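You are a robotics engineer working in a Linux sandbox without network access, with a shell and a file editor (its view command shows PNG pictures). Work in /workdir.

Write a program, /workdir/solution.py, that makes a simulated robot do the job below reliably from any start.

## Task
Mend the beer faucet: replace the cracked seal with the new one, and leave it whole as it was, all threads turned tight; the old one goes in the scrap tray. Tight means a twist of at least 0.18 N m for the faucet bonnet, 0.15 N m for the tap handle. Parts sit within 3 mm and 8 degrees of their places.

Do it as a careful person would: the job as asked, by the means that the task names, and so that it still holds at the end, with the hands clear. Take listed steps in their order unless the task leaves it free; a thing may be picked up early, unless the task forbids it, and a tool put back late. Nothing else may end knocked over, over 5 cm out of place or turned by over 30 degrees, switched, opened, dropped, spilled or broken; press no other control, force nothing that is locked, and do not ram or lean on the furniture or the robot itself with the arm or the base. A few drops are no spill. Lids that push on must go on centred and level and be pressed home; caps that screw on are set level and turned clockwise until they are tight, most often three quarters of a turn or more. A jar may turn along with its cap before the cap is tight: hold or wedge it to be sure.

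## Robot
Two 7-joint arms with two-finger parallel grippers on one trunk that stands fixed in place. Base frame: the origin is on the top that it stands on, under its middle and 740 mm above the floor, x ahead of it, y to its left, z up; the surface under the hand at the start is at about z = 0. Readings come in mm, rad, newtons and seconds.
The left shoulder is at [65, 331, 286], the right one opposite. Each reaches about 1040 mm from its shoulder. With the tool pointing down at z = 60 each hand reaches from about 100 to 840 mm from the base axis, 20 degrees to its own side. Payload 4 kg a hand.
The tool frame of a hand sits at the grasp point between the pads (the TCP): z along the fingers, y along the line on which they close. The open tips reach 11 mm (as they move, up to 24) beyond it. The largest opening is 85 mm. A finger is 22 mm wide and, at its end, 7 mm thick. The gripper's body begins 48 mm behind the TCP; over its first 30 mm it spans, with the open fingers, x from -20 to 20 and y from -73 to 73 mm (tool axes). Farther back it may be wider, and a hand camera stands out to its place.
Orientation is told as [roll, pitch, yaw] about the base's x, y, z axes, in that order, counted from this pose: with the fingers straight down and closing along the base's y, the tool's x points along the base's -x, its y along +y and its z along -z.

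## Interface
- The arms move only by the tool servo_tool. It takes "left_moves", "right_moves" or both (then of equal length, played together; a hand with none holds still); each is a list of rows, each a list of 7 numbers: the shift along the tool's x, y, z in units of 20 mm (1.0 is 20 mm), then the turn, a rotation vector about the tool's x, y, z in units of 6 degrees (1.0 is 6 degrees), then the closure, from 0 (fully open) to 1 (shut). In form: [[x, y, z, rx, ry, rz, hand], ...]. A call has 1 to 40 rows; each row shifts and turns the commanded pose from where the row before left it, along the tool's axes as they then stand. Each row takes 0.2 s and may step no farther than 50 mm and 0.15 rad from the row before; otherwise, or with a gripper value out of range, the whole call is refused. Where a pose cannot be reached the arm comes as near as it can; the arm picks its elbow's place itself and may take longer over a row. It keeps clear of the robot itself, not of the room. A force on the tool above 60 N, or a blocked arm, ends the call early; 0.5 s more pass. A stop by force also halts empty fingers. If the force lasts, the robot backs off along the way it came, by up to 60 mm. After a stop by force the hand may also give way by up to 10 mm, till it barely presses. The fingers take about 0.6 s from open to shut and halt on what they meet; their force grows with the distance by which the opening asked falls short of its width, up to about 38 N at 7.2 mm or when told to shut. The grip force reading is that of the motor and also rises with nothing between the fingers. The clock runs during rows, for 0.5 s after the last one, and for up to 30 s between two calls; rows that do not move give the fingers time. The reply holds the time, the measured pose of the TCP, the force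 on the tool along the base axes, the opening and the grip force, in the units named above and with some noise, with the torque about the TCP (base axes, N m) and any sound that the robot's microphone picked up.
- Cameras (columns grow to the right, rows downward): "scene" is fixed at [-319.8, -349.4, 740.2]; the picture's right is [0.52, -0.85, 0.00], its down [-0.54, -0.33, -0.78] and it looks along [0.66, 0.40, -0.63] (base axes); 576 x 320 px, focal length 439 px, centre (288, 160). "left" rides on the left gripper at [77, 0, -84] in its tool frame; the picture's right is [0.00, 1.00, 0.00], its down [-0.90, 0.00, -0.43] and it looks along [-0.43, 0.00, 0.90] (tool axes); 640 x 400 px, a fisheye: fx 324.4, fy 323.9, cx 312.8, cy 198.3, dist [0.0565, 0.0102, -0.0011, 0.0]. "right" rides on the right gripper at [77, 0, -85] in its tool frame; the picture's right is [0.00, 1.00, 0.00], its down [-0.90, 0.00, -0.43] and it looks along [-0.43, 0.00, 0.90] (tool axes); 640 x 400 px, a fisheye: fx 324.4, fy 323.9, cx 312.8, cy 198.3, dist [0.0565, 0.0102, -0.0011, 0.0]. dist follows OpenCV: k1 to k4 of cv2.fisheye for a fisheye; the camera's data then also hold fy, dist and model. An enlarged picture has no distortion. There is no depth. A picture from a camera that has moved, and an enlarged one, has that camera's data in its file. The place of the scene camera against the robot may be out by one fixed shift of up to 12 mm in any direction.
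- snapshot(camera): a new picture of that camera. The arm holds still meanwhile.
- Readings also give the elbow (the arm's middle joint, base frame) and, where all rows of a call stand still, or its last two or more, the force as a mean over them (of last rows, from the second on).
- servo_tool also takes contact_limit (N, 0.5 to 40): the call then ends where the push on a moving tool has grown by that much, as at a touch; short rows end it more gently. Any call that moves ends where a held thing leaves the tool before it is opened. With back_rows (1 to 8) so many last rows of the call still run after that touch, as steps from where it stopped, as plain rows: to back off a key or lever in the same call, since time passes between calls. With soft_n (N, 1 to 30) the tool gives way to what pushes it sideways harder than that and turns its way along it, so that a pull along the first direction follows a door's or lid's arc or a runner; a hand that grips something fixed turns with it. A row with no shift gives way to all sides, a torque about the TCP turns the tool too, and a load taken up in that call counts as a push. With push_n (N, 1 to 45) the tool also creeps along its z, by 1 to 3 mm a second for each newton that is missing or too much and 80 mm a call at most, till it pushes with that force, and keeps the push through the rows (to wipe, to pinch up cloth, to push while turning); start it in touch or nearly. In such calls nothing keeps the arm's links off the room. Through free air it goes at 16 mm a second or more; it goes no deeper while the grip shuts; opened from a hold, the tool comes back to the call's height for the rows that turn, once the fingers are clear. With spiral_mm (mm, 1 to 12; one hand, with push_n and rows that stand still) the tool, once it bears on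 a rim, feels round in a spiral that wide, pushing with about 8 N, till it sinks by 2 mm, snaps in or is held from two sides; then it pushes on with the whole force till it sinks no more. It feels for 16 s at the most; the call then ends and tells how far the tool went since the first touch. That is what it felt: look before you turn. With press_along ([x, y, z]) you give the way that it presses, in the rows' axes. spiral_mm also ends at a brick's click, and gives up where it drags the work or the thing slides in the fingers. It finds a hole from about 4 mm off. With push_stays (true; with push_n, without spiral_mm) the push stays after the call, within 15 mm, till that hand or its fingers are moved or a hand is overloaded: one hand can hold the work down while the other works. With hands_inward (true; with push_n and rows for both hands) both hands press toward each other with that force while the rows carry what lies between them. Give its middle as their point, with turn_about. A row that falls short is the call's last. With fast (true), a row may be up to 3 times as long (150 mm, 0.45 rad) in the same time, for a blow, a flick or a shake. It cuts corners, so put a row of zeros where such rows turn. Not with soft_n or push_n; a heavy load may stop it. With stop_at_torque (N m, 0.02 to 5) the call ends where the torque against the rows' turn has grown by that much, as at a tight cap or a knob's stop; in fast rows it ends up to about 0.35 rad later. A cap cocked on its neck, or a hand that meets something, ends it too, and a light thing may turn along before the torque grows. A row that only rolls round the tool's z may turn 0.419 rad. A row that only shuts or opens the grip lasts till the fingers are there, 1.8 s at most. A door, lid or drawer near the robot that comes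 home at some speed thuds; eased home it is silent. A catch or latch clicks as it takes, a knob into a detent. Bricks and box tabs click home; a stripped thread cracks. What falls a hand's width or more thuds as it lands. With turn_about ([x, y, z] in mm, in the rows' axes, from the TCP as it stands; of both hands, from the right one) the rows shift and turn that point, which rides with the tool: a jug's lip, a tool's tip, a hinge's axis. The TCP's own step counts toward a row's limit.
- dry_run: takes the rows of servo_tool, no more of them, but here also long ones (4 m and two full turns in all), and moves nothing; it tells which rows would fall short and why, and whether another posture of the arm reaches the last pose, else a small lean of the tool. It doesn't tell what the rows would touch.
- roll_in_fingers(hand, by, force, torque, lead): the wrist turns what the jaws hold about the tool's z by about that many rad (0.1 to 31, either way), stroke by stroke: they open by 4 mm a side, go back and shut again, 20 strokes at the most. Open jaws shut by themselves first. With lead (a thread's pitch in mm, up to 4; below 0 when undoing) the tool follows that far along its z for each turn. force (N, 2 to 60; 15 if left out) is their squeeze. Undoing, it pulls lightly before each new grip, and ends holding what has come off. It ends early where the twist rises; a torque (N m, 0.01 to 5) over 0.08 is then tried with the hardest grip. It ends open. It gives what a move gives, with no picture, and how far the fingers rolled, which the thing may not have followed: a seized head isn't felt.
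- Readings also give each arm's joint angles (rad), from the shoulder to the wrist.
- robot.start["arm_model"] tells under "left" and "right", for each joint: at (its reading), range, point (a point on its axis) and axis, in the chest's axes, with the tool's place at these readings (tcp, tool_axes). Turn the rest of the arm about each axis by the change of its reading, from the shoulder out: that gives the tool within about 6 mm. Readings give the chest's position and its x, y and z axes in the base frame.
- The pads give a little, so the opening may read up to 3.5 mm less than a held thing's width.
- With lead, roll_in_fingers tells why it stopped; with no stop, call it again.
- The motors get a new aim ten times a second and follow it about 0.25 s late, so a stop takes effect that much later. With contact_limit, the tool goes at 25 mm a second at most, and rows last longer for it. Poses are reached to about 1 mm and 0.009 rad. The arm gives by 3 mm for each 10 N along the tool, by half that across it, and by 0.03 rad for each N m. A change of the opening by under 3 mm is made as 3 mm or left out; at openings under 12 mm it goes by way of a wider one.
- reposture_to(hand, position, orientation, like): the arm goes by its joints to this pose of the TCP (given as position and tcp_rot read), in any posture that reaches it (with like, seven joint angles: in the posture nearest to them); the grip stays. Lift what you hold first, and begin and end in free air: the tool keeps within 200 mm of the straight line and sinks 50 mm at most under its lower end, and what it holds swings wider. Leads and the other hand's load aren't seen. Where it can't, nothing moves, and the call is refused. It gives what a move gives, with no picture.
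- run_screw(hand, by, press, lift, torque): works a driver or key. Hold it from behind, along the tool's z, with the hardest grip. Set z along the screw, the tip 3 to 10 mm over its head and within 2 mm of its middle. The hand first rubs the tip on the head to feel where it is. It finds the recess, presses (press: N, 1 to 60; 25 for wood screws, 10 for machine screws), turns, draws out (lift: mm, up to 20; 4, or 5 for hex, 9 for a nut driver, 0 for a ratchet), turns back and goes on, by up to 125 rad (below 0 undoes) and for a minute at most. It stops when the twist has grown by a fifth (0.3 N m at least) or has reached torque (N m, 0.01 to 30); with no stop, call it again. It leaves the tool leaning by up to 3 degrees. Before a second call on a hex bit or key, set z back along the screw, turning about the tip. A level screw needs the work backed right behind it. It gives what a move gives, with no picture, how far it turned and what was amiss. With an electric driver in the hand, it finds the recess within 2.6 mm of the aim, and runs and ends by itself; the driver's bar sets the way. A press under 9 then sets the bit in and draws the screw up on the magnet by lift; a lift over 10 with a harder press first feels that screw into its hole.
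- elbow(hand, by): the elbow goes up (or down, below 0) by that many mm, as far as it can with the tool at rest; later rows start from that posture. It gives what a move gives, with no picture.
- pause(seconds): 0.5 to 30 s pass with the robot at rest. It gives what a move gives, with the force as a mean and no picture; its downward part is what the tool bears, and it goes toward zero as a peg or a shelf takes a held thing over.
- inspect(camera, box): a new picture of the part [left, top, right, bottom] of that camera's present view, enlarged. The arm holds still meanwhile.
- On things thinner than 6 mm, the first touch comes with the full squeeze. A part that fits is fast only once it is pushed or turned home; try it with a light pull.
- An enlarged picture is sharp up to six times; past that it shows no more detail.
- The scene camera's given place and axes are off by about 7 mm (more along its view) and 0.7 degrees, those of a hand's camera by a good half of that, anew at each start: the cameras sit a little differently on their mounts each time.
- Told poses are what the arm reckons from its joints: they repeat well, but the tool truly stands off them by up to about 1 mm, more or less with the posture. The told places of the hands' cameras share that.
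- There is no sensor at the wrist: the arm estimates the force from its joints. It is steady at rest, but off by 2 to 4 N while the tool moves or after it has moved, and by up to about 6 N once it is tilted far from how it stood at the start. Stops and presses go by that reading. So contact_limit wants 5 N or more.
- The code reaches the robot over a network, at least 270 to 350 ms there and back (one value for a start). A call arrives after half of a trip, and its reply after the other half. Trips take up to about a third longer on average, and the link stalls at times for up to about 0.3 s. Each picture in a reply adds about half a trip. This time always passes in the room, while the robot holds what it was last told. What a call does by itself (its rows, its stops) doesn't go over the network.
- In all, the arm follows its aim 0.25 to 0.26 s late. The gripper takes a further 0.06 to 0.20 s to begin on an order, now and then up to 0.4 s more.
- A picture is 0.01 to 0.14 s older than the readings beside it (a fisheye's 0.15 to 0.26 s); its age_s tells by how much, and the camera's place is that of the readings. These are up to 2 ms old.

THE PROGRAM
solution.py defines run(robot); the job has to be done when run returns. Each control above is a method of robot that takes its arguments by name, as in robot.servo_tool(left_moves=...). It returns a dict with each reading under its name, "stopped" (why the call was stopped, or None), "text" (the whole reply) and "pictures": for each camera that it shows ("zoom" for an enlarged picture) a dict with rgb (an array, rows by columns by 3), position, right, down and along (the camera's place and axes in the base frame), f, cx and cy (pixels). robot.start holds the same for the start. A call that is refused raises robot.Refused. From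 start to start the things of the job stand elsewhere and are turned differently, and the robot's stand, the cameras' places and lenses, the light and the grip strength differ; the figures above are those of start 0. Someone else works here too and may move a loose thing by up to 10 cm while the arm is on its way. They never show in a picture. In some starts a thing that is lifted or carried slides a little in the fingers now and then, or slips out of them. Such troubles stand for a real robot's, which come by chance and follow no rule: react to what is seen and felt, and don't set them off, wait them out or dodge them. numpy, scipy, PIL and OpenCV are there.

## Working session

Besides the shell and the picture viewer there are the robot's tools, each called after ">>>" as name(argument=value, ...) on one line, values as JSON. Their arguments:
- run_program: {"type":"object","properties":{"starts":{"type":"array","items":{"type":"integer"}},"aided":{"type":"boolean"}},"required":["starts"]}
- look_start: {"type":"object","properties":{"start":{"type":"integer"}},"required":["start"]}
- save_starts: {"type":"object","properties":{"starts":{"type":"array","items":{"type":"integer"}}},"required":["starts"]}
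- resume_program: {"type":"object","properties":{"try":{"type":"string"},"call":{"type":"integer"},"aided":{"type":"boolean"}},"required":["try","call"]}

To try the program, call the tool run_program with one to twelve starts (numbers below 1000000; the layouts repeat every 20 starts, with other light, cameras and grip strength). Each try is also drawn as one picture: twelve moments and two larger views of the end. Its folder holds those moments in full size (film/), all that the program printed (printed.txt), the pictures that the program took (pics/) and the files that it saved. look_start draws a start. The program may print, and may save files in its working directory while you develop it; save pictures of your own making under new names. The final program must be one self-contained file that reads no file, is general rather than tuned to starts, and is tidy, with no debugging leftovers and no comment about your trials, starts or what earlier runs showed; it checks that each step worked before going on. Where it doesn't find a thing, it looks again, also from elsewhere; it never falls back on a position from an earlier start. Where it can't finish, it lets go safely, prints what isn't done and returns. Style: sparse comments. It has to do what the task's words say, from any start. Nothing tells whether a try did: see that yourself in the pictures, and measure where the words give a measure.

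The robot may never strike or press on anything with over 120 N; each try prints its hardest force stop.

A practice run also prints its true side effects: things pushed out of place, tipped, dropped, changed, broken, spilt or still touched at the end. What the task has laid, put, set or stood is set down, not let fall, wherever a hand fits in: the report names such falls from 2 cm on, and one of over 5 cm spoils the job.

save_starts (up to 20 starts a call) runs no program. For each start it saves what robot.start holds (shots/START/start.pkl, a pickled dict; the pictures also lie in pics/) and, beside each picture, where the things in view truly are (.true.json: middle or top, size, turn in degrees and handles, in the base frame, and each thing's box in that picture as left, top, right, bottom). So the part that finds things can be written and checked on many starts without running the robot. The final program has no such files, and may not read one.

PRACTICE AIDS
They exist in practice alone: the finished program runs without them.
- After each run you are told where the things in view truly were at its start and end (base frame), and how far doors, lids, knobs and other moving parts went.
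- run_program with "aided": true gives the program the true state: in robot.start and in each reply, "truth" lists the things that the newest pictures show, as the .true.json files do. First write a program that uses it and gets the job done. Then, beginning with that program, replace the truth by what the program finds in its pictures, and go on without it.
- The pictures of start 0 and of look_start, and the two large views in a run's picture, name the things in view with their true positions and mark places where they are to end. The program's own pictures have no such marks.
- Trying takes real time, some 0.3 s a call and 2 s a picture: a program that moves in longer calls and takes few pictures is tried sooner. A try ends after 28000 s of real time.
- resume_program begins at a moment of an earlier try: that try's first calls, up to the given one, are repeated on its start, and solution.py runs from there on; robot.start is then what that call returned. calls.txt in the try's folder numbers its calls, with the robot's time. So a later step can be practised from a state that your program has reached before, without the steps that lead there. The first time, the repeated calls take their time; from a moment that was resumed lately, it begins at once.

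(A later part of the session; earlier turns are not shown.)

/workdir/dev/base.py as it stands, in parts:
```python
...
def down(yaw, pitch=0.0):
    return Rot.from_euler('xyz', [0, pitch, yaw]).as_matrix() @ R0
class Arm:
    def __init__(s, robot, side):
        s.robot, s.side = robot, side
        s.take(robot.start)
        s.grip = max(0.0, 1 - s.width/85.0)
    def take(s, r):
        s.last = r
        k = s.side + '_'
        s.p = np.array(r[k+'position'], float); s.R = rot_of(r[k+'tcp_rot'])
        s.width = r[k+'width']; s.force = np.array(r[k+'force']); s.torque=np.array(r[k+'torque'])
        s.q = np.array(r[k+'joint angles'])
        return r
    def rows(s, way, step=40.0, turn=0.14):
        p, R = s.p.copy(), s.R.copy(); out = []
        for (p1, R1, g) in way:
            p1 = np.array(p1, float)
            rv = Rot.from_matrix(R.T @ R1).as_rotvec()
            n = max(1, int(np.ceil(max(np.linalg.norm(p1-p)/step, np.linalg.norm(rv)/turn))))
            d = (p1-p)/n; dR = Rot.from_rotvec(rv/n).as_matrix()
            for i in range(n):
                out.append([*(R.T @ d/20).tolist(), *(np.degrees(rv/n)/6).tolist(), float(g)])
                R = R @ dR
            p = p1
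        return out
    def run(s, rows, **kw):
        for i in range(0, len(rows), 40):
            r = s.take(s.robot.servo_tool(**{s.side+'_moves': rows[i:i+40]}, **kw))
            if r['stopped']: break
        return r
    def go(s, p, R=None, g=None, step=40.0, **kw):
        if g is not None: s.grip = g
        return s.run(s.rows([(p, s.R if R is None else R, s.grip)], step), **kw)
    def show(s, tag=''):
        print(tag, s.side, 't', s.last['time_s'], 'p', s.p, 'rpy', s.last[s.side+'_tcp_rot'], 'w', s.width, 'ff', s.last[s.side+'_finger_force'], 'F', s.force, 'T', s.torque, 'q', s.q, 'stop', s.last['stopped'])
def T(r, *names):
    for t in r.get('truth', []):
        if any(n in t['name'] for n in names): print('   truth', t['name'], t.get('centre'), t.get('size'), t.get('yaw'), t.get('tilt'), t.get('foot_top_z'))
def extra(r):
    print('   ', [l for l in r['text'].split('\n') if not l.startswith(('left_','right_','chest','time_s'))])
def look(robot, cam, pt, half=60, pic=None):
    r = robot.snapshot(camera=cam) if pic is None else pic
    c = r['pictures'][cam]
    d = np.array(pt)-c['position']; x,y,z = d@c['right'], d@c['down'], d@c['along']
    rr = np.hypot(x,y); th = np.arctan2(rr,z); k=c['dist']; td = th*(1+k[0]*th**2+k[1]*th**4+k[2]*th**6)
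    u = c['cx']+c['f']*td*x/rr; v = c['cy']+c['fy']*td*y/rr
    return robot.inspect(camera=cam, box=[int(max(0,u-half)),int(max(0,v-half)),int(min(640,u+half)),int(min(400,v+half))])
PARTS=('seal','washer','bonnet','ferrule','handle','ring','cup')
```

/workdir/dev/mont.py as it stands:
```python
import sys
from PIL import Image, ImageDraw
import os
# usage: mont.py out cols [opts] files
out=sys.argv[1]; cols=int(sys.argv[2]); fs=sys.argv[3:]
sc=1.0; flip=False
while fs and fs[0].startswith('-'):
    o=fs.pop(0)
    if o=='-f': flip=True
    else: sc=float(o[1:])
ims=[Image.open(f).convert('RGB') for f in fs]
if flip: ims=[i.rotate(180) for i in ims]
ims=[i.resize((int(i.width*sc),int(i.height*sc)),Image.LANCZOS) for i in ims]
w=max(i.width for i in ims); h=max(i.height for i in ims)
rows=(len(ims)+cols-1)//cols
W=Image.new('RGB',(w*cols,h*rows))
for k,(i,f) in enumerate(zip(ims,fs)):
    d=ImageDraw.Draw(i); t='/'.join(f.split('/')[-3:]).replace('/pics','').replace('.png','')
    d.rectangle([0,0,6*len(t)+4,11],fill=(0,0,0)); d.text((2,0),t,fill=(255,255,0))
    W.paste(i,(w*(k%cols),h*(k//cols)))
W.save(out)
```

View /tmp/a.png

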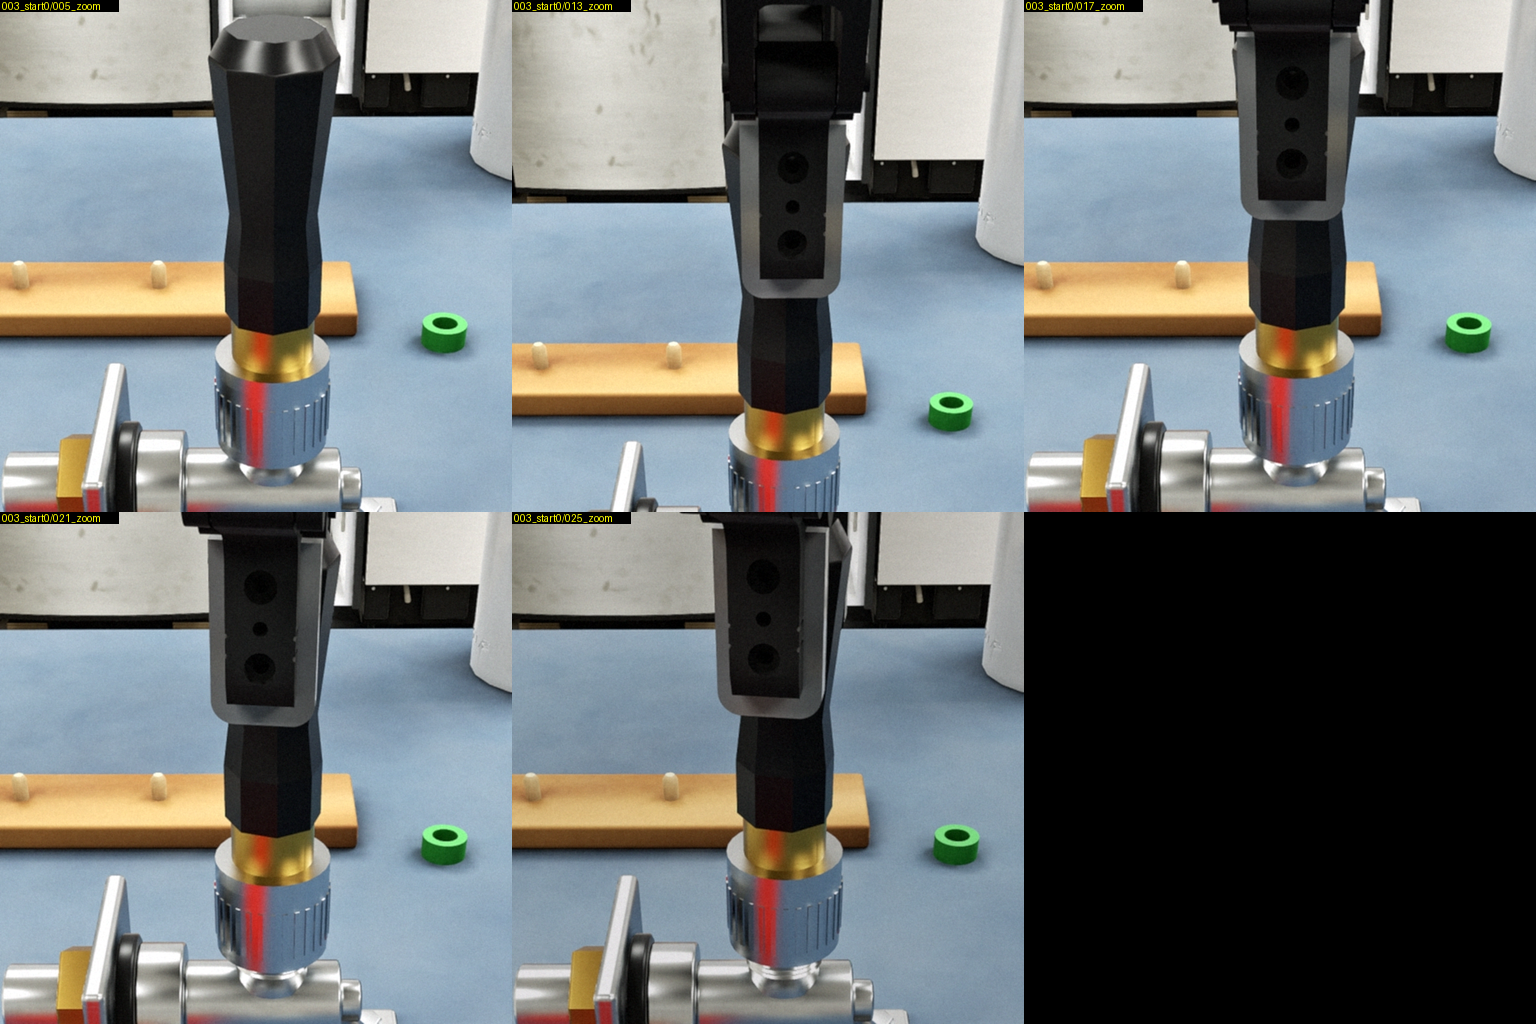

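```bash
cd /workdir; cat dev/base.py > solution.py; cat >> solution.py <<'EOF'
Z=[0,0,0,0,0,0]
def run(robot):
    A = Arm(robot, 'right'); L = Arm(robot,'left')
    r = L.go([223,230,300], down(-np.pi/2,-0.0)); 
    r = L.go([223,185,200], down(-np.pi/2,-0.47)); 
    A.take(r)
    A.go([223,40,230], down(0), g=0.5); A.show()
    for i in range(3):
        A.run([Z+[.5]]); A.show('zero')
    for d in [(0.5,0,0)]*4+[(-0.5,0,0)]*4+[(0,0.3,0)]*4+[(0,-0.3,0)]*4+[(0,0,0.5)]*3+[(0,0,-0.5)]*3:
        A.run([[d[0]/20,d[1]/20,d[2]/20,0,0,0,.5],Z+[.5]]); print(d, A.p, A.last['right_tcp_rot'], A.force)
    for d in [(20,0,0),(-20,0,0),(0,20,0),(0,-20,0),(0,0,20),(0,0,-20)]*2:
        A.run([[d[0]/20,d[1]/20,d[2]/20,0,0,0,.5],Z+[.5],Z+[.5]]); print(d, A.p, A.last['right_tcp_rot'], A.force)
    for s in [1,1,1,1,-1,-1,-1,-1]:
        A.run([[0,0,0,0,0,3.75*s,.5]]*3+[Z+[.5],Z+[.5]]); A.show('roll %d'%s)
    for s in [1,-1]:
        A.run([[0,0,0,0,0,3.75*s,.5]]*12+[Z+[.5],Z+[.5]]); A.show('roll %d'%s)
EOF
```

```text
(no output)
```

>>> run_program(starts=[0], aided=true)

```text
start 0: the program ran to its end; ended at 83 s after 50 calls; force stops 0; side effects: none; picture: runs/004_start0/film.png
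truly, at the start (base frame, mm): new seal middle [149.0, -122.0, 5.0], turned 135.0 degrees; brass ferrule middle [223.0, 40.0, 96.0], turned -90.0 degrees; faucet bonnet middle [223.0, 40.0, 77.0], turned -90.0 degrees; tap handle middle [223.0, 40.0, 136.0], turned -90.0 degrees; scrap top [294.0, 171.0, 4.0], turned -88.0 degrees; peg block middle [270.0, -150.0, 12.0], turned -90.0 degrees; faucet leaflet middle [518.0, 111.0, 133.0], turned -99.0 degrees; scrap tray middle [294.0, 171.0, 11.0], turned -88.0 degrees; long brown tile middle [328.0, 355.0, 6.0], turned -90.0 degrees; short white tile middle [195.0, 325.0, 6.0], turned 0.0 degrees; short black tile middle [270.0, 370.0, 6.0], turned -90.0 degrees; small teal tile middle [190.0, 384.0, 6.0], turned -90.0 degrees
truly, at the end (base frame, mm): new seal middle [149.0, -122.0, 5.0], turned 135.0 degrees; brass ferrule middle [223.0, 40.0, 96.0], turned -90.0 degrees; faucet bonnet middle [223.0, 40.0, 77.0], turned -90.0 degrees; tap handle middle [223.0, 40.0, 136.0], turned -90.0 degrees; scrap top [294.0, 171.0, 4.0], turned -88.0 degrees; scrap tray middle [294.0, 171.0, 11.0], turned -88.0 degrees; short white tile middle [195.0, 325.0, 6.0], turned 0.0 degrees; short black tile middle [270.0, 370.0, 6.0], turned -90.0 degrees; long brown tile middle [328.0, 355.0, 6.0], turned -90.0 degrees; small teal tile middle [190.0, 384.0, 6.0], turned -90.0 degrees; peg block middle [270.0, -150.0, 12.0], turned -90.0 degrees; faucet leaflet middle [518.0, 111.0, 133.0], turned -99.0 degrees; large cream tile middle [205.0, 455.0, 6.0], turned 0.0 degrees; square black tile middle [305.0, 455.0, 6.0], turned -90.0 degrees
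2 230.5] [0.002, 0.0, 0.003] [ 0.2 -0.2 -0.3]
(0, -20, 0) [223.1  40.  230.4] [0.003, 0.0, 0.003] [ 0.5  1.5 -1. ]
(0, 0, 20) [222.3  39.2 210.2] [0.002, 0.0, 0.003] [ 1.1 -0.6 -0.8]
(0, 0, -20) [222.7  39.8 230.9] [0.003, 0.0, 0.003] [ 0.8 -1.2 -2. ]
(20, 0, 0) [203.5  39.7 230. ] [0.002, 0.0, 0.003] [ 1.1 -0.8 -1.2]
(-20, 0, 0) [223.   39.4 230.2] [0.002, 0.0, 0.003] [-1.9 -2.2 -1.1]
(0, 20, 0) [222.6  59.3 230.5] [0.002, 0.0, 0.003] [ 0.8 -3.2 -0.3]
(0, -20, 0) [223.   39.9 230.9] [0.003, 0.0, 0.003] [-1.2 -1.3 -0.4]
(0, 0, 20) [222.9  39.5 210.3] [0.002, 0.0, 0.003] [-0.3 -0.7 -1.3]
(0, 0, -20) [222.5  39.5 230.8] [0.003, 0.0, 0.003] [ 0.3 -0.3 -2. ]
roll 1 right t 57.7 p [222.5  39.5 230.7] rpy [-0.005, 0.003, -1.173] w 42.4 ff 0.1 F [ 0.1 -0.1 -1.1] T [ 0.06 -0.17  0.1 ] q [ 1.408  0.309  0.34   1.761 -0.122  1.094  0.942] stop None
roll 1 right t 59.7 p [222.6  39.7 230.4] rpy [0.0, 0.0, -2.355] w 42.4 ff 0.1 F [ 0.8 -0.7 -1. ] T [0.06 0.18 0.19] q [ 1.998  0.529  1.269  1.782 -0.536  1.236  0.206] stop None
roll 1 right t 62.1 p [223.3  39.8 230.3] rpy [0.002, 0.0, 2.75] w 42.4 ff 0.1 F [-0.1 -0.6 -1.2] T [ 0.04 -0.1   0.1 ] q [ 2.065  0.735  1.566  1.78  -0.744  1.414 -0.745] stop None
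roll 1 right t 64.7 p [222.9  40.2 230.4] rpy [0.002, -0.006, 1.57] w 42.4 ff 0.0 F [-0.1 -1.7  0.4] T [0.19 0.13 0.22] q [ 2.066  0.738  1.578  1.787 -0.754  1.415 -1.916] stop None
roll -1 right t 66.7 p [223.   39.9 230.7] rpy [0.002, 0.002, 2.747] w 42.4 ff 0.1 F [1.8 0.2 0.8] T [-0.08  0.23  0.19] q [ 1.66   0.344  0.679  1.77  -0.237  1.114 -1.297] stop None
roll -1 right t 68.9 p [222.9  39.9 230.6] rpy [-0.002, 0.0, -2.356] w 42.4 ff 0.0 F [-0.1  0.5 -1.9] T [-0.03 -0.07  0.27] q [ 0.99   0.316 -0.213  1.747  0.073  1.086 -0.442] stop None
roll -1 right t 70.9 p [223.1  39.5 230.3] rpy [0.0, 0.0, -1.182] w 42.4 ff 0.2 F [-0.2  0.2  1.1] T [0.03 0.08 0.17] q [ 0.403  0.552 -1.138  1.73   0.532  1.211  0.279] stop None
roll -1 right t 73.0 p [222.7  39.7 230.5] rpy [0.002, 0.002, 0.002] w 42.4 ff 0.1 F [-0.2 -1.5  1.6] T [ 0.1  -0.1   0.25] q [ 0.328  0.923 -1.651  1.726  0.918  1.538  1.072] stop None
roll 1 right t 77.7 p [223.   39.4 230.2] rpy [0.002, 0.0, 1.569] w 42.4 ff 0.0 F [-0.2 -1.7  0.3] T [0.23 0.08 0.18] q [ 2.065  0.74   1.574  1.784 -0.75   1.417 -1.918] stop None
roll -1 right t 82.4 p [223.   39.7 230.9] rpy [0.0, 0.002, 0.0] w 42.4 ff 0.0 F [-0.6 -0.8 -0.3] T [ 0.03 -0.09  0.19] q [ 0.33   0.922 -1.648  1.724  0.916  1.539  1.073] stop None
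```

```bash
cd /workdir; cat runs/004_start0/printed.txt
```

```text
 right t 7.7 p [223.9  39.3 231. ] rpy [0.003, 0.0, 0.003] w 42.4 ff 0.0 F [ 0.7 -1.3 -0.8] T [0.22 0.19 0.1 ] q [ 0.724  0.361 -0.572  1.74   0.215  1.101  1.778] stop None
zero right t 9.5 p [222.4  39.7 230.8] rpy [0.002, 0.0, 0.003] w 42.4 ff 0.1 F [ 1.2 -1.3 -0.4] T [0.32 0.31 0.07] q [ 0.728  0.361 -0.572  1.74   0.216  1.101  1.775] stop None
zero right t 10.5 p [222.5  39.7 230.9] rpy [0.002, 0.0, 0.003] w 42.4 ff 0.1 F [ 1.2 -1.3 -0.3] T [0.3  0.29 0.08] q [ 0.728  0.361 -0.572  1.74   0.216  1.101  1.775] stop None
zero right t 11.5 p [222.5  39.7 230.9] rpy [0.002, 0.0, 0.003] w 42.4 ff 0.2 F [ 1.2 -1.3 -0.4] T [0.32 0.3  0.07] q [ 0.728  0.361 -0.572  1.74   0.216  1.101  1.775] stop None
(0.5, 0, 0) [222.5  39.7 230.9] [0.002, 0.0, 0.003] [ 1.2 -1.3 -0.3]
(0.5, 0, 0) [222.5  39.7 230.9] [0.002, 0.0, 0.003] [ 1.3 -1.3 -0.3]
(0.5, 0, 0) [221.   40.  230.9] [0.002, 0.0, 0.003] [ 2.3 -1.3 -0.4]
(0.5, 0, 0) [221.1  40.  230.8] [0.002, 0.0, 0.003] [ 2.4 -1.4 -0.4]
(-0.5, 0, 0) [221.1  40.  230.8] [0.002, 0.0, 0.003] [ 2.4 -1.3 -0.5]
(-0.5, 0, 0) [221.9  40.  230.9] [0.002, 0.0, 0.003] [ 2.2 -1.2 -0.1]
(-0.5, 0, 0) [221.8  39.9 230.9] [0.002, 0.0, 0.003] [ 2.3 -1.1 -0.2]
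(-0.5, 0, 0) [223.   39.6 230.8] [0.002, 0.0, 0.003] [ 1.3 -1.   0. ]
(0, 0.3, 0) [223.   39.6 230.8] [0.002, 0.0, 0.003] [ 1.4 -1.  -0.1]
(0, 0.3, 0) [222.5  40.5 230.7] [0.002, 0.0, 0.003] [ 1.7 -0.9  0.3]
(0, 0.3, 0) [222.5  40.4 230.8] [0.002, 0.0, 0.003] [ 1.8 -0.8  0.4]
(0, 0.3, 0) [223.4  40.8 230.6] [0.002, 0.0, 0.003] [ 1.4 -0.6  0.1]
(0, -0.3, 0) [223.3  40.8 230.7] [0.002, 0.0, 0.003] [ 1.4 -0.6  0.2]
(0, -0.3, 0) [223.   40.5 230.5] [0.003, 0.0, 0.003] [ 1.7 -0.6 -0.1]
(0, -0.3, 0) [222.9  40.4 230.4] [0.002, 0.0, 0.003] [ 1.6 -0.6 -0.1]
(0, -0.3, 0) [223.5  39.6 230.4] [0.002, 0.0, 0.003] [ 1.  -0.3 -0.4]
(0, 0, 0.5) [223.4  39.7 230.4] [0.002, 0.0, 0.003] [ 0.9 -0.2 -0.4]
(0, 0, 0.5) [223.5  39.7 229.4] [0.002, 0.0, 0.003] [0.9 0.  0.1]
(0, 0, 0.5) [223.5  39.7 229.5] [0.002, 0.0, 0.003] [ 1.  -0.1  0.1]
(0, 0, -0.5) [223.5  39.7 229.5] [0.002, 0.0, 0.003] [ 1.  -0.1  0.1]
(0, 0, -0.5) [223.5  39.7 229.5] [0.002, 0.0, 0.003] [1. 0. 0.]
(0, 0, -0.5) [223.5  39.7 230.5] [0.002, 0.0, 0.003] [ 0.9 -0.6 -1. ]
(20, 0, 0) [202.9  39.9 230. ] [0.002, 0.0, 0.003] [ 2.  -0.9 -1.3]
(-20, 0, 0) [222.7  39.8 230.2] [0.002, 0.0, 0.003] [-0.8 -0.4 -1. ]
(0, 20, 0) [222.8  60.2 230.5] [0.002, 0.0, 0.003] [ 0.2 -0.2 -0.3]
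(0, -20, 0) [223.1  40.  230.4] [0.003, 0.0, 0.003] [ 0.5  1.5 -1. ]
(0, 0, 20) [222.3  39.2 210.2] [0.002, 0.0, 0.003] [ 1.1 -0.6 -0.8]
(0, 0, -20) [222.7  39.8 230.9] [0.003, 0.0, 0.003] [ 0.8 -1.2 -2. ]
(20, 0, 0) [203.5  39.7 230. ] [0.002, 0.0, 0.003] [ 1.1 -0.8 -1.2]
(-20, 0, 0) [223.   39.4 230.2] [0.002, 0.0, 0.003] [-1.9 -2.2 -1.1]
(0, 20, 0) [222.6  59.3 230.5] [0.002, 0.0, 0.003] [ 0.8 -3.2 -0.3]
(0, -20, 0) [223.   39.9 230.9] [0.003, 0.0, 0.003] [-1.2 -1.3 -0.4]
(0, 0, 20) [222.9  39.5 210.3] [0.002, 0.0, 0.003] [-0.3 -0.7 -1.3]
(0, 0, -20) [222.5  39.5 230.8] [0.003, 0.0, 0.003] [ 0.3 -0.3 -2. ]
roll 1 right t 57.7 p [222.5  39.5 230.7] rpy [-0.005, 0.003, -1.173] w 42.4 ff 0.1 F [ 0.1 -0.1 -1.1] T [ 0.06 -0.17  0.1 ] q [ 1.408  0.309  0.34   1.761 -0.122  1.094  0.942] stop None
roll 1 right t 59.7 p [222.6  39.7 230.4] rpy [0.0, 0.0, -2.355] w 42.4 ff 0.1 F [ 0.8 -0.7 -1. ] T [0.06 0.18 0.19] q [ 1.998  0.529  1.269  1.782 -0.536  1.236  0.206] stop None
roll 1 right t 62.1 p [223.3  39.8 230.3] rpy [0.002, 0.0, 2.75] w 42.4 ff 0.1 F [-0.1 -0.6 -1.2] T [ 0.04 -0.1   0.1 ] q [ 2.065  0.735  1.566  1.78  -0.744  1.414 -0.745] stop None
roll 1 right t 64.7 p [222.9  40.2 230.4] rpy [0.002, -0.006, 1.57] w 42.4 ff 0.0 F [-0.1 -1.7  0.4] T [0.19 0.13 0.22] q [ 2.066  0.738  1.578  1.787 -0.754  1.415 -1.916] stop None
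roll -1 right t 66.7 p [223.   39.9 230.7] rpy [0.002, 0.002, 2.747] w 42.4 ff 0.1 F [1.8 0.2 0.8] T [-0.08  0.23  0.19] q [ 1.66   0.344  0.679  1.77  -0.237  1.114 -1.297] stop None
roll -1 right t 68.9 p [222.9  39.9 230.6] rpy [-0.002, 0.0, -2.356] w 42.4 ff 0.0 F [-0.1  0.5 -1.9] T [-0.03 -0.07  0.27] q [ 0.99   0.316 -0.213  1.747  0.073  1.086 -0.442] stop None
roll -1 right t 70.9 p [223.1  39.5 230.3] rpy [0.0, 0.0, -1.182] w 42.4 ff 0.2 F [-0.2  0.2  1.1] T [0.03 0.08 0.17] q [ 0.403  0.552 -1.138  1.73   0.532  1.211  0.279] stop None
roll -1 right t 73.0 p [222.7  39.7 230.5] rpy [0.002, 0.002, 0.002] w 42.4 ff 0.1 F [-0.2 -1.5  1.6] T [ 0.1  -0.1   0.25] q [ 0.328  0.923 -1.651  1.726  0.918  1.538  1.072] stop None
roll 1 right t 77.7 p [223.   39.4 230.2] rpy [0.002, 0.0, 1.569] w 42.4 ff 0.0 F [-0.2 -1.7  0.3] T [0.23 0.08 0.18] q [ 2.065  0.74   1.574  1.784 -0.75   1.417 -1.918] stop None
roll -1 right t 82.4 p [223.   39.7 230.9] rpy [0.0, 0.002, 0.0] w 42.4 ff 0.0 F [-0.6 -0.8 -0.3] T [ 0.03 -0.09  0.19] q [ 0.33   0.922 -1.648  1.724  0.916  1.539  1.073] stop None
```

```bash
cd /workdir; python3 - <<'EOF'
s=open('dev/base.py').read()
s=s.replace("""        s.take(robot.start)
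""","""        s.take(robot.start); s.sync()
""")
s=s.replace("""    def rows(s, way, step=40.0, turn=0.14):
        p, R = s.p.copy(), s.R.copy(); out = []""","""    def sync(s):
        s.cp, s.cR = s.p.copy(), s.R.copy()
    def rows(s, way, step=40.0, turn=0.14):
        p, R = s.cp.copy(), s.cR.copy(); out = []""")
s=s.replace("""            if r['stopped']: break
        return r""","""            if r['stopped'] or 'push_n' in kw or 'soft_n' in kw:
                s.sync()
                if r['stopped']: break
            else:
                for w in rows[i:i+40]:
                    s.cp = s.cp + s.cR @ np.array(w[:3])*20
                    s.cR = s.cR @ Rot.from_rotvec(np.radians(np.array(w[3:6])*6)).as_matrix()
        return r
    def roll(s, ang, lead=0.0, per=0.4, still=0, **kw):
        n = max(1,int(np.ceil(abs(ang)/per)))
        return s.run([[0,0,lead*ang/n/2/np.pi/20,0,0,np.degrees(ang/n)/6,s.grip]]*n+[[0,0,0,0,0,0,s.grip]]*still, **kw)
    def jaws(s, g):
        s.grip=g
        return s.run([[0,0,0,0,0,0,g]])""")
s=s.replace("if any(n in t['name'] for n in names)","if any(n in t['name'] for n in names) and (t['name']!='new seal' or 'new' in names)")
open('dev/base.py','w').write(s)
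EOF
cat dev/base.py > solution.py; cat >> solution.py <<'EOF'
Z=[0,0,0,0,0,0]
def run(robot):
    A = Arm(robot, 'right'); L = Arm(robot,'left')
    r = L.go([223,230,300], down(-np.pi/2,-0.0)); 
    r = L.go([223,185,200], down(-np.pi/2,-0.47)); 
    A.take(r)
    A.go([223,40,230], down(0), g=0.5)
    A.roll(np.pi)
    A.go([223,40,160]); A.show()
    T(look(robot,'left',[223,40,120],70),*PARTS)
    A.jaws(1.0); A.show('grip')
    for i in range(6):
        r=A.roll(-0.1,1.5,still=1); A.show('roll'); T(r,*PARTS)
    r=A.roll(-np.pi+0.6,1.5,still=1); A.show('roll'); T(r,*PARTS)
    for i in range(12):
        A.jaws(0.55); A.roll(np.pi); A.jaws(1.0)
        r=A.roll(-np.pi,1.5,still=1); A.show('roll'); T(r,*PARTS)
        if i%3==2: look(robot,'left',[223,40,120],70)
    r=A.go(A.cp+[0,0,50],step=10,contact_limit=8); A.show('lift'); T(r,*PARTS)
    T(look(robot,'left',[223,40,120],70),*PARTS)
EOF
```

```text
(no output)
```

>>> run_program(starts=[0], aided=true)

```text
start 0: the program ran to its end; ended at 144 s after 74 calls; force stops 0; side effects: bf handle is still touched; picture: runs/005_start0/film.png
truly, at the start (base frame, mm): new seal middle [149.0, -122.0, 5.0], turned 135.0 degrees; brass ferrule middle [223.0, 40.0, 96.0], turned -90.0 degrees; faucet bonnet middle [223.0, 40.0, 77.0], turned -90.0 degrees; tap handle middle [223.0, 40.0, 136.0], turned -90.0 degrees; scrap top [294.0, 171.0, 4.0], turned -88.0 degrees; peg block middle [270.0, -150.0, 12.0], turned -90.0 degrees; faucet leaflet middle [518.0, 111.0, 133.0], turned -99.0 degrees; scrap tray middle [294.0, 171.0, 11.0], turned -88.0 degrees; long brown tile middle [328.0, 355.0, 6.0], turned -90.0 degrees; short white tile middle [195.0, 325.0, 6.0], turned 0.0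 degrees; short black tile middle [270.0, 370.0, 6.0], turned -90.0 degrees; small teal tile middle [190.0, 384.0, 6.0], turned -90.0 degrees
truly, at the end (base frame, mm): new seal middle [149.0, -122.0, 5.0], turned 135.0 degrees; brass ferrule middle [223.0, 40.0, 100.0], turned 143.0 degrees; faucet bonnet middle [223.0, 40.0, 81.0], turned 143.0 degrees; tap handle middle [223.0, 41.0, 191.0], turned 91.0 degrees; scrap top [294.0, 171.0, 4.0], turned -88.0 degrees; scrap tray middle [294.0, 171.0, 11.0], turned -88.0 degrees; short white tile middle [195.0, 325.0, 6.0], turned 0.0 degrees; short black tile middle [270.0, 370.0, 6.0], turned -90.0 degrees; long brown tile middle [328.0, 355.0, 6.0], turned -90.0 degrees; small teal tile middle [190.0, 384.0, 6.0], turned -90.0 degrees; peg block middle [270.0, -150.0, 12.0], turned -90.0 degrees; faucet leaflet middle [518.0, 111.0, 133.0], turned -99.0 degrees; large cream tile middle [205.0, 455.0, 6.0], turned 0.0 degrees; square black tile middle [305.0, 455.0, 6.0], turned -90.0 degrees
p handle [224.0, 40.0, 142.0] [27.0, 27.0, 68.0] 90.0 1 [108.0, 176.0]
roll right t 111.0 p [223.4  39.3 168. ] rpy [0.004, -0.002, 0.0] w 26.4 ff 37.7 F [-1.6 -2.4 -2.2] T [ 0.21 -0.11  0.15] q [ 0.469  0.614 -1.031  1.841  0.613  1.04   1.393] stop None
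   truth brass ferrule [223.0, 40.0, 100.0] [21.0, 21.0, 12.0] 143.0 0 [94.0, 106.0]
   truth faucet bonnet [223.0, 40.0, 81.0] [30.0, 30.0, 26.0] 143.0 0 [68.0, 94.0]
   truth tap handle [223.0, 40.0, 142.0] [27.0, 27.0, 68.0] -91.0 1 [108.0, 176.0]
roll right t 120.8 p [223.2  39.1 168.5] rpy [0.002, 0.0, 0.003] w 26.4 ff 37.8 F [-0.8 -1.3 -1. ] T [ 0.07 -0.26  0.11] q [ 0.468  0.616 -1.035  1.84   0.611  1.044  1.398] stop None
   truth brass ferrule [223.0, 40.0, 100.0] [21.0, 21.0, 12.0] 143.0 0 [94.0, 106.0]
   truth faucet bonnet [223.0, 40.0, 81.0] [30.0, 30.0, 26.0] 143.0 0 [68.0, 94.0]
   truth tap handle [223.0, 40.0, 141.0] [27.0, 27.0, 68.0] 90.0 0 [107.0, 175.0]
roll right t 129.8 p [223.6  39.4 169.9] rpy [0.0, -0.002, 0.005] w 26.4 ff 37.8 F [-0.2 -2.2 -1.2] T [-0.13 -0.08  0.25] q [ 0.466  0.616 -1.04   1.836  0.613  1.052  1.398] stop None
   truth brass ferrule [223.0, 40.0, 100.0] [21.0, 21.0, 12.0] 143.0 0 [94.0, 106.0]
   truth faucet bonnet [223.0, 40.0, 81.0] [30.0, 30.0, 26.0] 143.0 0 [68.0, 94.0]
   truth tap handle [223.0, 40.0, 142.0] [27.0, 27.0, 68.0] -90.0 1 [108.0, 176.0]
roll right t 138.6 p [223.5  39.  170.8] rpy [0.002, -0.002, 0.011] w 26.4 ff 38.0 F [-1.8 -4.4 -1. ] T [ 0.06 -0.02  0.2 ] q [ 0.466  0.613 -1.04   1.838  0.611  1.049  1.405] stop None
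   truth brass ferrule [223.0, 40.0, 100.0] [21.0, 21.0, 12.0] 143.0 0 [94.0, 106.0]
   truth faucet bonnet [223.0, 40.0, 81.0] [30.0, 30.0, 26.0] 143.0 0 [68.0, 94.0]
   truth tap handle [223.0, 40.0, 141.0] [27.0, 27.0, 68.0] 91.0 1 [107.0, 176.0]
lift right t 142.4 p [223.2  39.5 220.7] rpy [0.002, 0.002, 0.014] w 26.4 ff 38.0 F [ 0.   0.2 -3.1] T [-0.04  0.02 -0.02] q [ 0.421  0.548 -1.101  1.749  0.527  1.175  1.48 ] stop None
   truth brass ferrule [223.0, 40.0, 100.0] [21.0, 21.0, 12.0] 143.0 0 [94.0, 106.0]
   truth faucet bonnet [223.0, 40.0, 81.0] [30.0, 30.0, 26.0] 143.0 0 [68.0, 94.0]
   truth tap handle [223.0, 40.0, 191.0] [27.0, 27.0, 68.0] 91.0 1 [157.0, 226.0]
   truth brass ferrule [223.0, 40.0, 100.0] [21.0, 21.0, 12.0] 143.0 0 [94.0, 106.0]
   truth faucet bonnet [223.0, 40.0, 81.0] [30.0, 30.0, 26.0] 143.0 0 [68.0, 94.0]
   truth tap handle [223.0, 40.0, 191.0] [27.0, 27.0, 68.0] 91.0 1 [157.0, 225.0]
```

```bash
cd /workdir; sed -e 's/ q \[.*\] stop/ stop/' runs/005_start0/printed.txt | grep -v ferrule | cut -c1-170; P=runs/005_start0/pics;  python3 dev/mont.py /tmp/a.png 3 -f -0.7 $P/*zoom.png
```

```text
 right t 13.1 p [223.3  40.1 159.6] rpy [-0.002, 0.0, -3.137] w 42.4 ff 0.1 F [ 1.1 -0.2 -1.1] T [0.09 0.16 0.  ] stop None
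   truth faucet bonnet [223.0, 40.0, 77.0] [30.0, 30.0, 26.0] -90.0 0 [64.0, 90.0]
   truth tap handle [223.0, 40.0, 136.0] [27.0, 27.0, 68.0] -90.0 0 [102.0, 170.0]
grip right t 16.0 p [223.7  39.6 160. ] rpy [0.001, 0.0, -3.138] w 26.0 ff 37.7 F [ 1.4 -2.5 -0.1] T [0.03 0.3  0.05] stop None
roll right t 17.2 p [223.7  39.7 160.1] rpy [0.002, 0.0, -3.046] w 26.0 ff 37.8 F [ 1.4 -3.9 -0.8] T [ 0.18  0.08 -0.16] stop None
   truth faucet bonnet [223.0, 40.0, 77.0] [30.0, 30.0, 26.0] -85.0 0 [64.0, 90.0]
   truth tap handle [223.0, 40.0, 136.0] [27.0, 27.0, 68.0] -85.0 0 [102.0, 170.0]
roll right t 18.5 p [223.7  39.7 160.1] rpy [0.001, 0.0, -2.943] w 26.0 ff 37.7 F [ 1.5 -2.9 -0.9] T [-0.04  0.2  -0.02] stop None
   truth faucet bonnet [223.0, 40.0, 77.0] [30.0, 30.0, 26.0] -79.0 0 [64.0, 90.0]
   truth tap handle [223.0, 40.0, 136.0] [27.0, 27.0, 68.0] -79.0 0 [102.0, 170.0]
roll right t 19.7 p [223.7  39.7 160.1] rpy [0.002, 0.0, -2.842] w 26.0 ff 37.9 F [ 1.3 -3.4 -1.6] T [-0.03  0.27  0.28] stop None
   truth faucet bonnet [223.0, 40.0, 77.0] [30.0, 30.0, 26.0] -74.0 0 [64.0, 90.0]
   truth tap handle [223.0, 40.0, 136.0] [27.0, 27.0, 68.0] -73.0 0 [102.0, 170.0]
roll right t 20.9 p [223.7  39.7 160.1] rpy [0.001, 0.0, -2.744] w 26.0 ff 37.9 F [ 1.  -4.1 -0.7] T [0.   0.16 0.26] stop None
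   truth faucet bonnet [223.0, 40.0, 77.0] [30.0, 30.0, 26.0] -68.0 0 [64.0, 90.0]
   truth tap handle [223.0, 40.0, 136.0] [27.0, 27.0, 68.0] -67.0 0 [102.0, 170.0]
roll right t 22.2 p [223.6  39.7 160.1] rpy [0.001, 0.0, -2.644] w 26.0 ff 37.8 F [ 1.9 -5.4 -1.1] T [0.43 0.29 0.19] stop None
   truth faucet bonnet [223.0, 40.0, 77.0] [30.0, 30.0, 26.0] -62.0 0 [64.0, 90.0]
   truth tap handle [223.0, 40.0, 136.0] [27.0, 27.0, 68.0] -62.0 0 [102.0, 170.0]
roll right t 23.4 p [223.7  39.7 160.1] rpy [0.002, 0.0, -2.545] w 26.0 ff 38.1 F [-0.2 -4.8 -1.1] T [ 0.18 -0.21  0.35] stop None
   truth faucet bonnet [223.0, 40.0, 77.0] [30.0, 30.0, 26.0] -57.0 0 [64.0, 90.0]
   truth tap handle [223.0, 40.0, 136.0] [27.0, 27.0, 68.0] -56.0 0 [102.0, 170.0]
roll right t 26.3 p [223.4  39.7 160.5] rpy [0.003, -0.002, 0.0] w 26.4 ff 38.1 F [-1.7  1.  -1.4] T [0.2  0.04 0.02] stop None
   truth faucet bonnet [223.0, 40.0, 77.0] [30.0, 30.0, 26.0] 89.0 0 [64.0, 91.0]
   truth tap handle [223.0, 40.0, 137.0] [27.0, 27.0, 68.0] 90.0 0 [103.0, 171.0]
roll right t 35.0 p [223.3  39.6 161.1] rpy [0.005, -0.005, -0.004] w 26.4 ff 37.6 F [-2.  -3.5 -1.7] T [ 0.34  0.31 -0.13] stop None
   truth faucet bonnet [223.0, 40.0, 78.0] [30.0, 30.0, 26.0] -93.0 0 [65.0, 91.0]
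   truth tap handle [223.0, 40.0, 137.0] [27.0, 27.0, 68.0] -91.0 0 [103.0, 171.0]
roll right t 43.9 p [223.8  39.6 161.9] rpy [0.003, -0.001, -0.014] w 26.4 ff 38.0 F [ 1.4 -3.4 -1.2] T [-0.55  0.14 -0.41] stop None
   truth faucet bonnet [223.0, 40.0, 79.0] [30.0, 30.0, 26.0] 85.0 0 [66.0, 92.0]
   truth tap handle [223.0, 40.0, 138.0] [27.0, 27.0, 68.0] 87.0 0 [104.0, 172.0]
roll right t 53.6 p [223.3  39.5 162.8] rpy [0.005, -0.005, -0.002] w 26.8 ff 37.5 F [-3.5  0.5 -2.3] T [0.09 0.11 0.24] stop None
   truth faucet bonnet [223.0, 40.0, 79.0] [30.0, 30.0, 26.0] -96.0 0 [66.0, 93.0]
   truth tap handle [223.0, 40.0, 138.0] [27.0, 27.0, 68.0] -94.0 0 [104.0, 172.0]
roll right t 63.4 p [223.8  39.5 163.9] rpy [0.005, -0.002, 0.005] w 26.8 ff 37.9 F [-1.4 -3.5 -2. ] T [-0.17 -0.13  0.11] stop None
   truth faucet bonnet [223.0, 40.0, 80.0] [30.0, 30.0, 26.0] 84.0 0 [67.0, 93.0]
   truth tap handle [223.0, 40.0, 139.0] [27.0, 27.0, 68.0] 87.0 0 [105.0, 173.0]
roll right t 73.2 p [223.2  39.5 164.7] rpy [0.007, -0.002, 0.0] w 26.4 ff 37.9 F [-1.4 -1.9 -1.5] T [ 0.19 -0.15  0.09] stop None
   truth faucet bonnet [223.0, 40.0, 81.0] [30.0, 30.0, 26.0] -96.0 0 [68.0, 94.0]
   truth tap handle [223.0, 40.0, 140.0] [27.0, 27.0, 68.0] -92.0 0 [106.0, 174.0]
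roll right t 82.1 p [222.9  39.5 164.7] rpy [0.005, -0.002, 0.01] w 26.4 ff 37.8 F [-4.8  0.9 -0.7] T [-0.04 -0.1   0.11] stop None
   truth faucet bonnet [223.0, 40.0, 81.0] [30.0, 30.0, 26.0] 83.0 0 [68.0, 94.0]
   truth tap handle [223.0, 40.0, 140.0] [27.0, 27.0, 68.0] 88.0 0 [106.0, 174.0]
roll right t 92.5 p [223.1  39.7 166. ] rpy [0.007, -0.005, 0.007] w 26.4 ff 37.9 F [-3.3  0.4 -1.4] T [ 0.07 -0.05  0.08] stop None
   truth faucet bonnet [223.0, 40.0, 81.0] [30.0, 30.0, 26.0] 143.0 0 [68.0, 94.0]
   truth tap handle [223.0, 40.0, 141.0] [27.0, 27.0, 68.0] -91.0 0 [107.0, 175.0]
roll right t 101.3 p [223.6  39.1 167.3] rpy [0.005, 0.002, 0.007] w 26.4 ff 37.6 F [-4.4 -0.9 -0.2] T [-0.12 -0.01  0.12] stop None
   truth faucet bonnet [223.0, 40.0, 81.0] [30.0, 30.0, 26.0] 143.0 0 [68.0, 94.0]
   truth tap handle [224.0, 40.0, 142.0] [27.0, 27.0, 68.0] 90.0 1 [108.0, 176.0]
roll right t 111.0 p [223.4  39.3 168. ] rpy [0.004, -0.002, 0.0] w 26.4 ff 37.7 F [-1.6 -2.4 -2.2] T [ 0.21 -0.11  0.15] stop None
   truth faucet bonnet [223.0, 40.0, 81.0] [30.0, 30.0, 26.0] 143.0 0 [68.0, 94.0]
   truth tap handle [223.0, 40.0, 142.0] [27.0, 27.0, 68.0] -91.0 1 [108.0, 176.0]
roll right t 120.8 p [223.2  39.1 168.5] rpy [0.002, 0.0, 0.003] w 26.4 ff 37.8 F [-0.8 -1.3 -1. ] T [ 0.07 -0.26  0.11] stop None
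   truth faucet bonnet [223.0, 40.0, 81.0] [30.0, 30.0, 26.0] 143.0 0 [68.0, 94.0]
   truth tap handle [223.0, 40.0, 141.0] [27.0, 27.0, 68.0] 90.0 0 [107.0, 175.0]
roll right t 129.8 p [223.6  39.4 169.9] rpy [0.0, -0.002, 0.005] w 26.4 ff 37.8 F [-0.2 -2.2 -1.2] T [-0.13 -0.08  0.25] stop None
   truth faucet bonnet [223.0, 40.0, 81.0] [30.0, 30.0, 26.0] 143.0 0 [68.0, 94.0]
   truth tap handle [223.0, 40.0, 142.0] [27.0, 27.0, 68.0] -90.0 1 [108.0, 176.0]
roll right t 138.6 p [223.5  39.  170.8] rpy [0.002, -0.002, 0.011] w 26.4 ff 38.0 F [-1.8 -4.4 -1. ] T [ 0.06 -0.02  0.2 ] stop None
   truth faucet bonnet [223.0, 40.0, 81.0] [30.0, 30.0, 26.0] 143.0 0 [68.0, 94.0]
   truth tap handle [223.0, 40.0, 141.0] [27.0, 27.0, 68.0] 91.0 1 [107.0, 176.0]
lift right t 142.4 p [223.2  39.5 220.7] rpy [0.002, 0.002, 0.014] w 26.4 ff 38.0 F [ 0.   0.2 -3.1] T [-0.04  0.02 -0.02] stop None
   truth faucet bonnet [223.0, 40.0, 81.0] [30.0, 30.0, 26.0] 143.0 0 [68.0, 94.0]
   truth tap handle [223.0, 40.0, 191.0] [27.0, 27.0, 68.0] 91.0 1 [157.0, 226.0]
   truth faucet bonnet [223.0, 40.0, 81.0] [30.0, 30.0, 26.0] 143.0 0 [68.0, 94.0]
   truth tap handle [223.0, 40.0, 191.0] [27.0, 27.0, 68.0] 91.0 1 [157.0, 225.0]
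```

View /tmp/a.png

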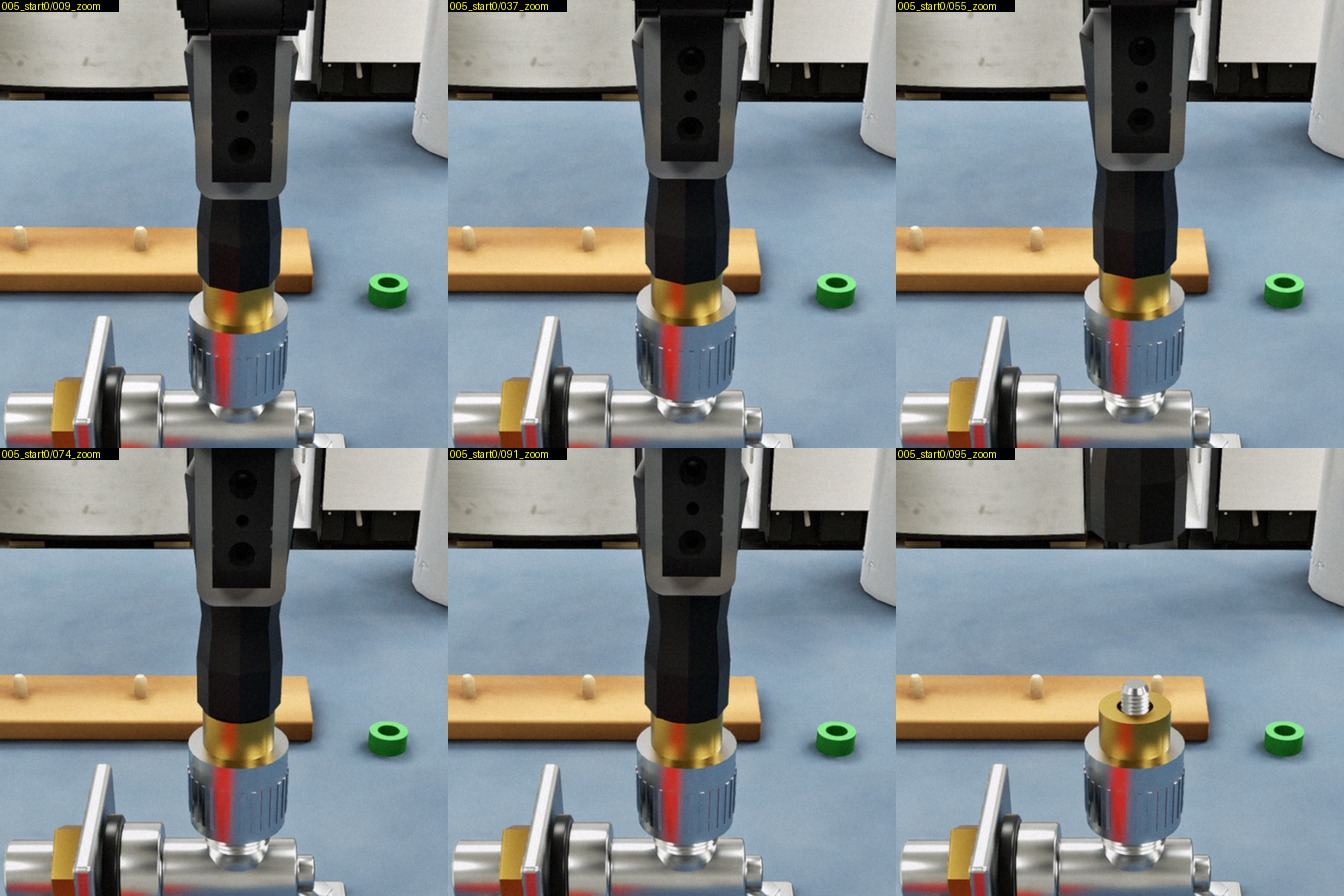

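```bash
cd /workdir; sed -i "s/, 'q', s.q, 'stop'/, 'stop'/" dev/base.py; cat dev/base.py > solution.py; cat >> solution.py <<'EOF'
Z=[0,0,0,0,0,0]
def run(robot):
    A = Arm(robot, 'right'); L = Arm(robot,'left'); A.grip=1.0
    robot.snapshot(camera='right')
    A.go([270,-150,220], down(0)); A.go([270,-150,63.3+35]); A.show()
    robot.snapshot(camera='right')
    look(robot,'left',[270,-150,30],35)
    r=A.go([270,-150,63.3+5],step=5,contact_limit=6); A.show('down'); extra(r); T(r,'handle')
    look(robot,'left',[270,-150,30],35)
    r=A.jaws(0.5); T(r,'handle')
    r=A.go(A.cp+[0,0,100]); T(r,'handle')
    def lift(z,name,to,foot):
        A.go([223,40,180],down(0),g=0.5); A.go([223,40,z+23]); A.run([Z+[.5]])
        robot.snapshot(camera='right')
        r=A.jaws(1.0); A.show('grip '+name); T(r,name)
        look(robot,'left',[223,40,90],55)
        r=A.go([223,40,z+23+55],step=5,contact_limit=25); A.show('lift'); extra(r); T(r,name)
        robot.snapshot(camera='right')
        T(look(robot,'left',[223,40,95],55),*PARTS)
        A.go([223,40,185]); A.go([*to,185]); A.go([*to,23+foot+40])
        r=A.go([*to,23+foot-3],step=5,contact_limit=6); A.show('down'); extra(r); T(r,name)
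        r=A.jaws(0.5); T(r,name)
        r=A.go([*to,185]); T(r,name)
    lift(96,'ferrule',(330,-150),2)
    lift(76,'bonnet',(210,-150),8)
    A.go([223,40,180],down(0),g=0.0)
    T(look(robot,'right',[223,40,95],55),*PARTS)
    T(look(robot,'left',[223,40,95],40),*PARTS)
EOF
```

```text
(no output)
```

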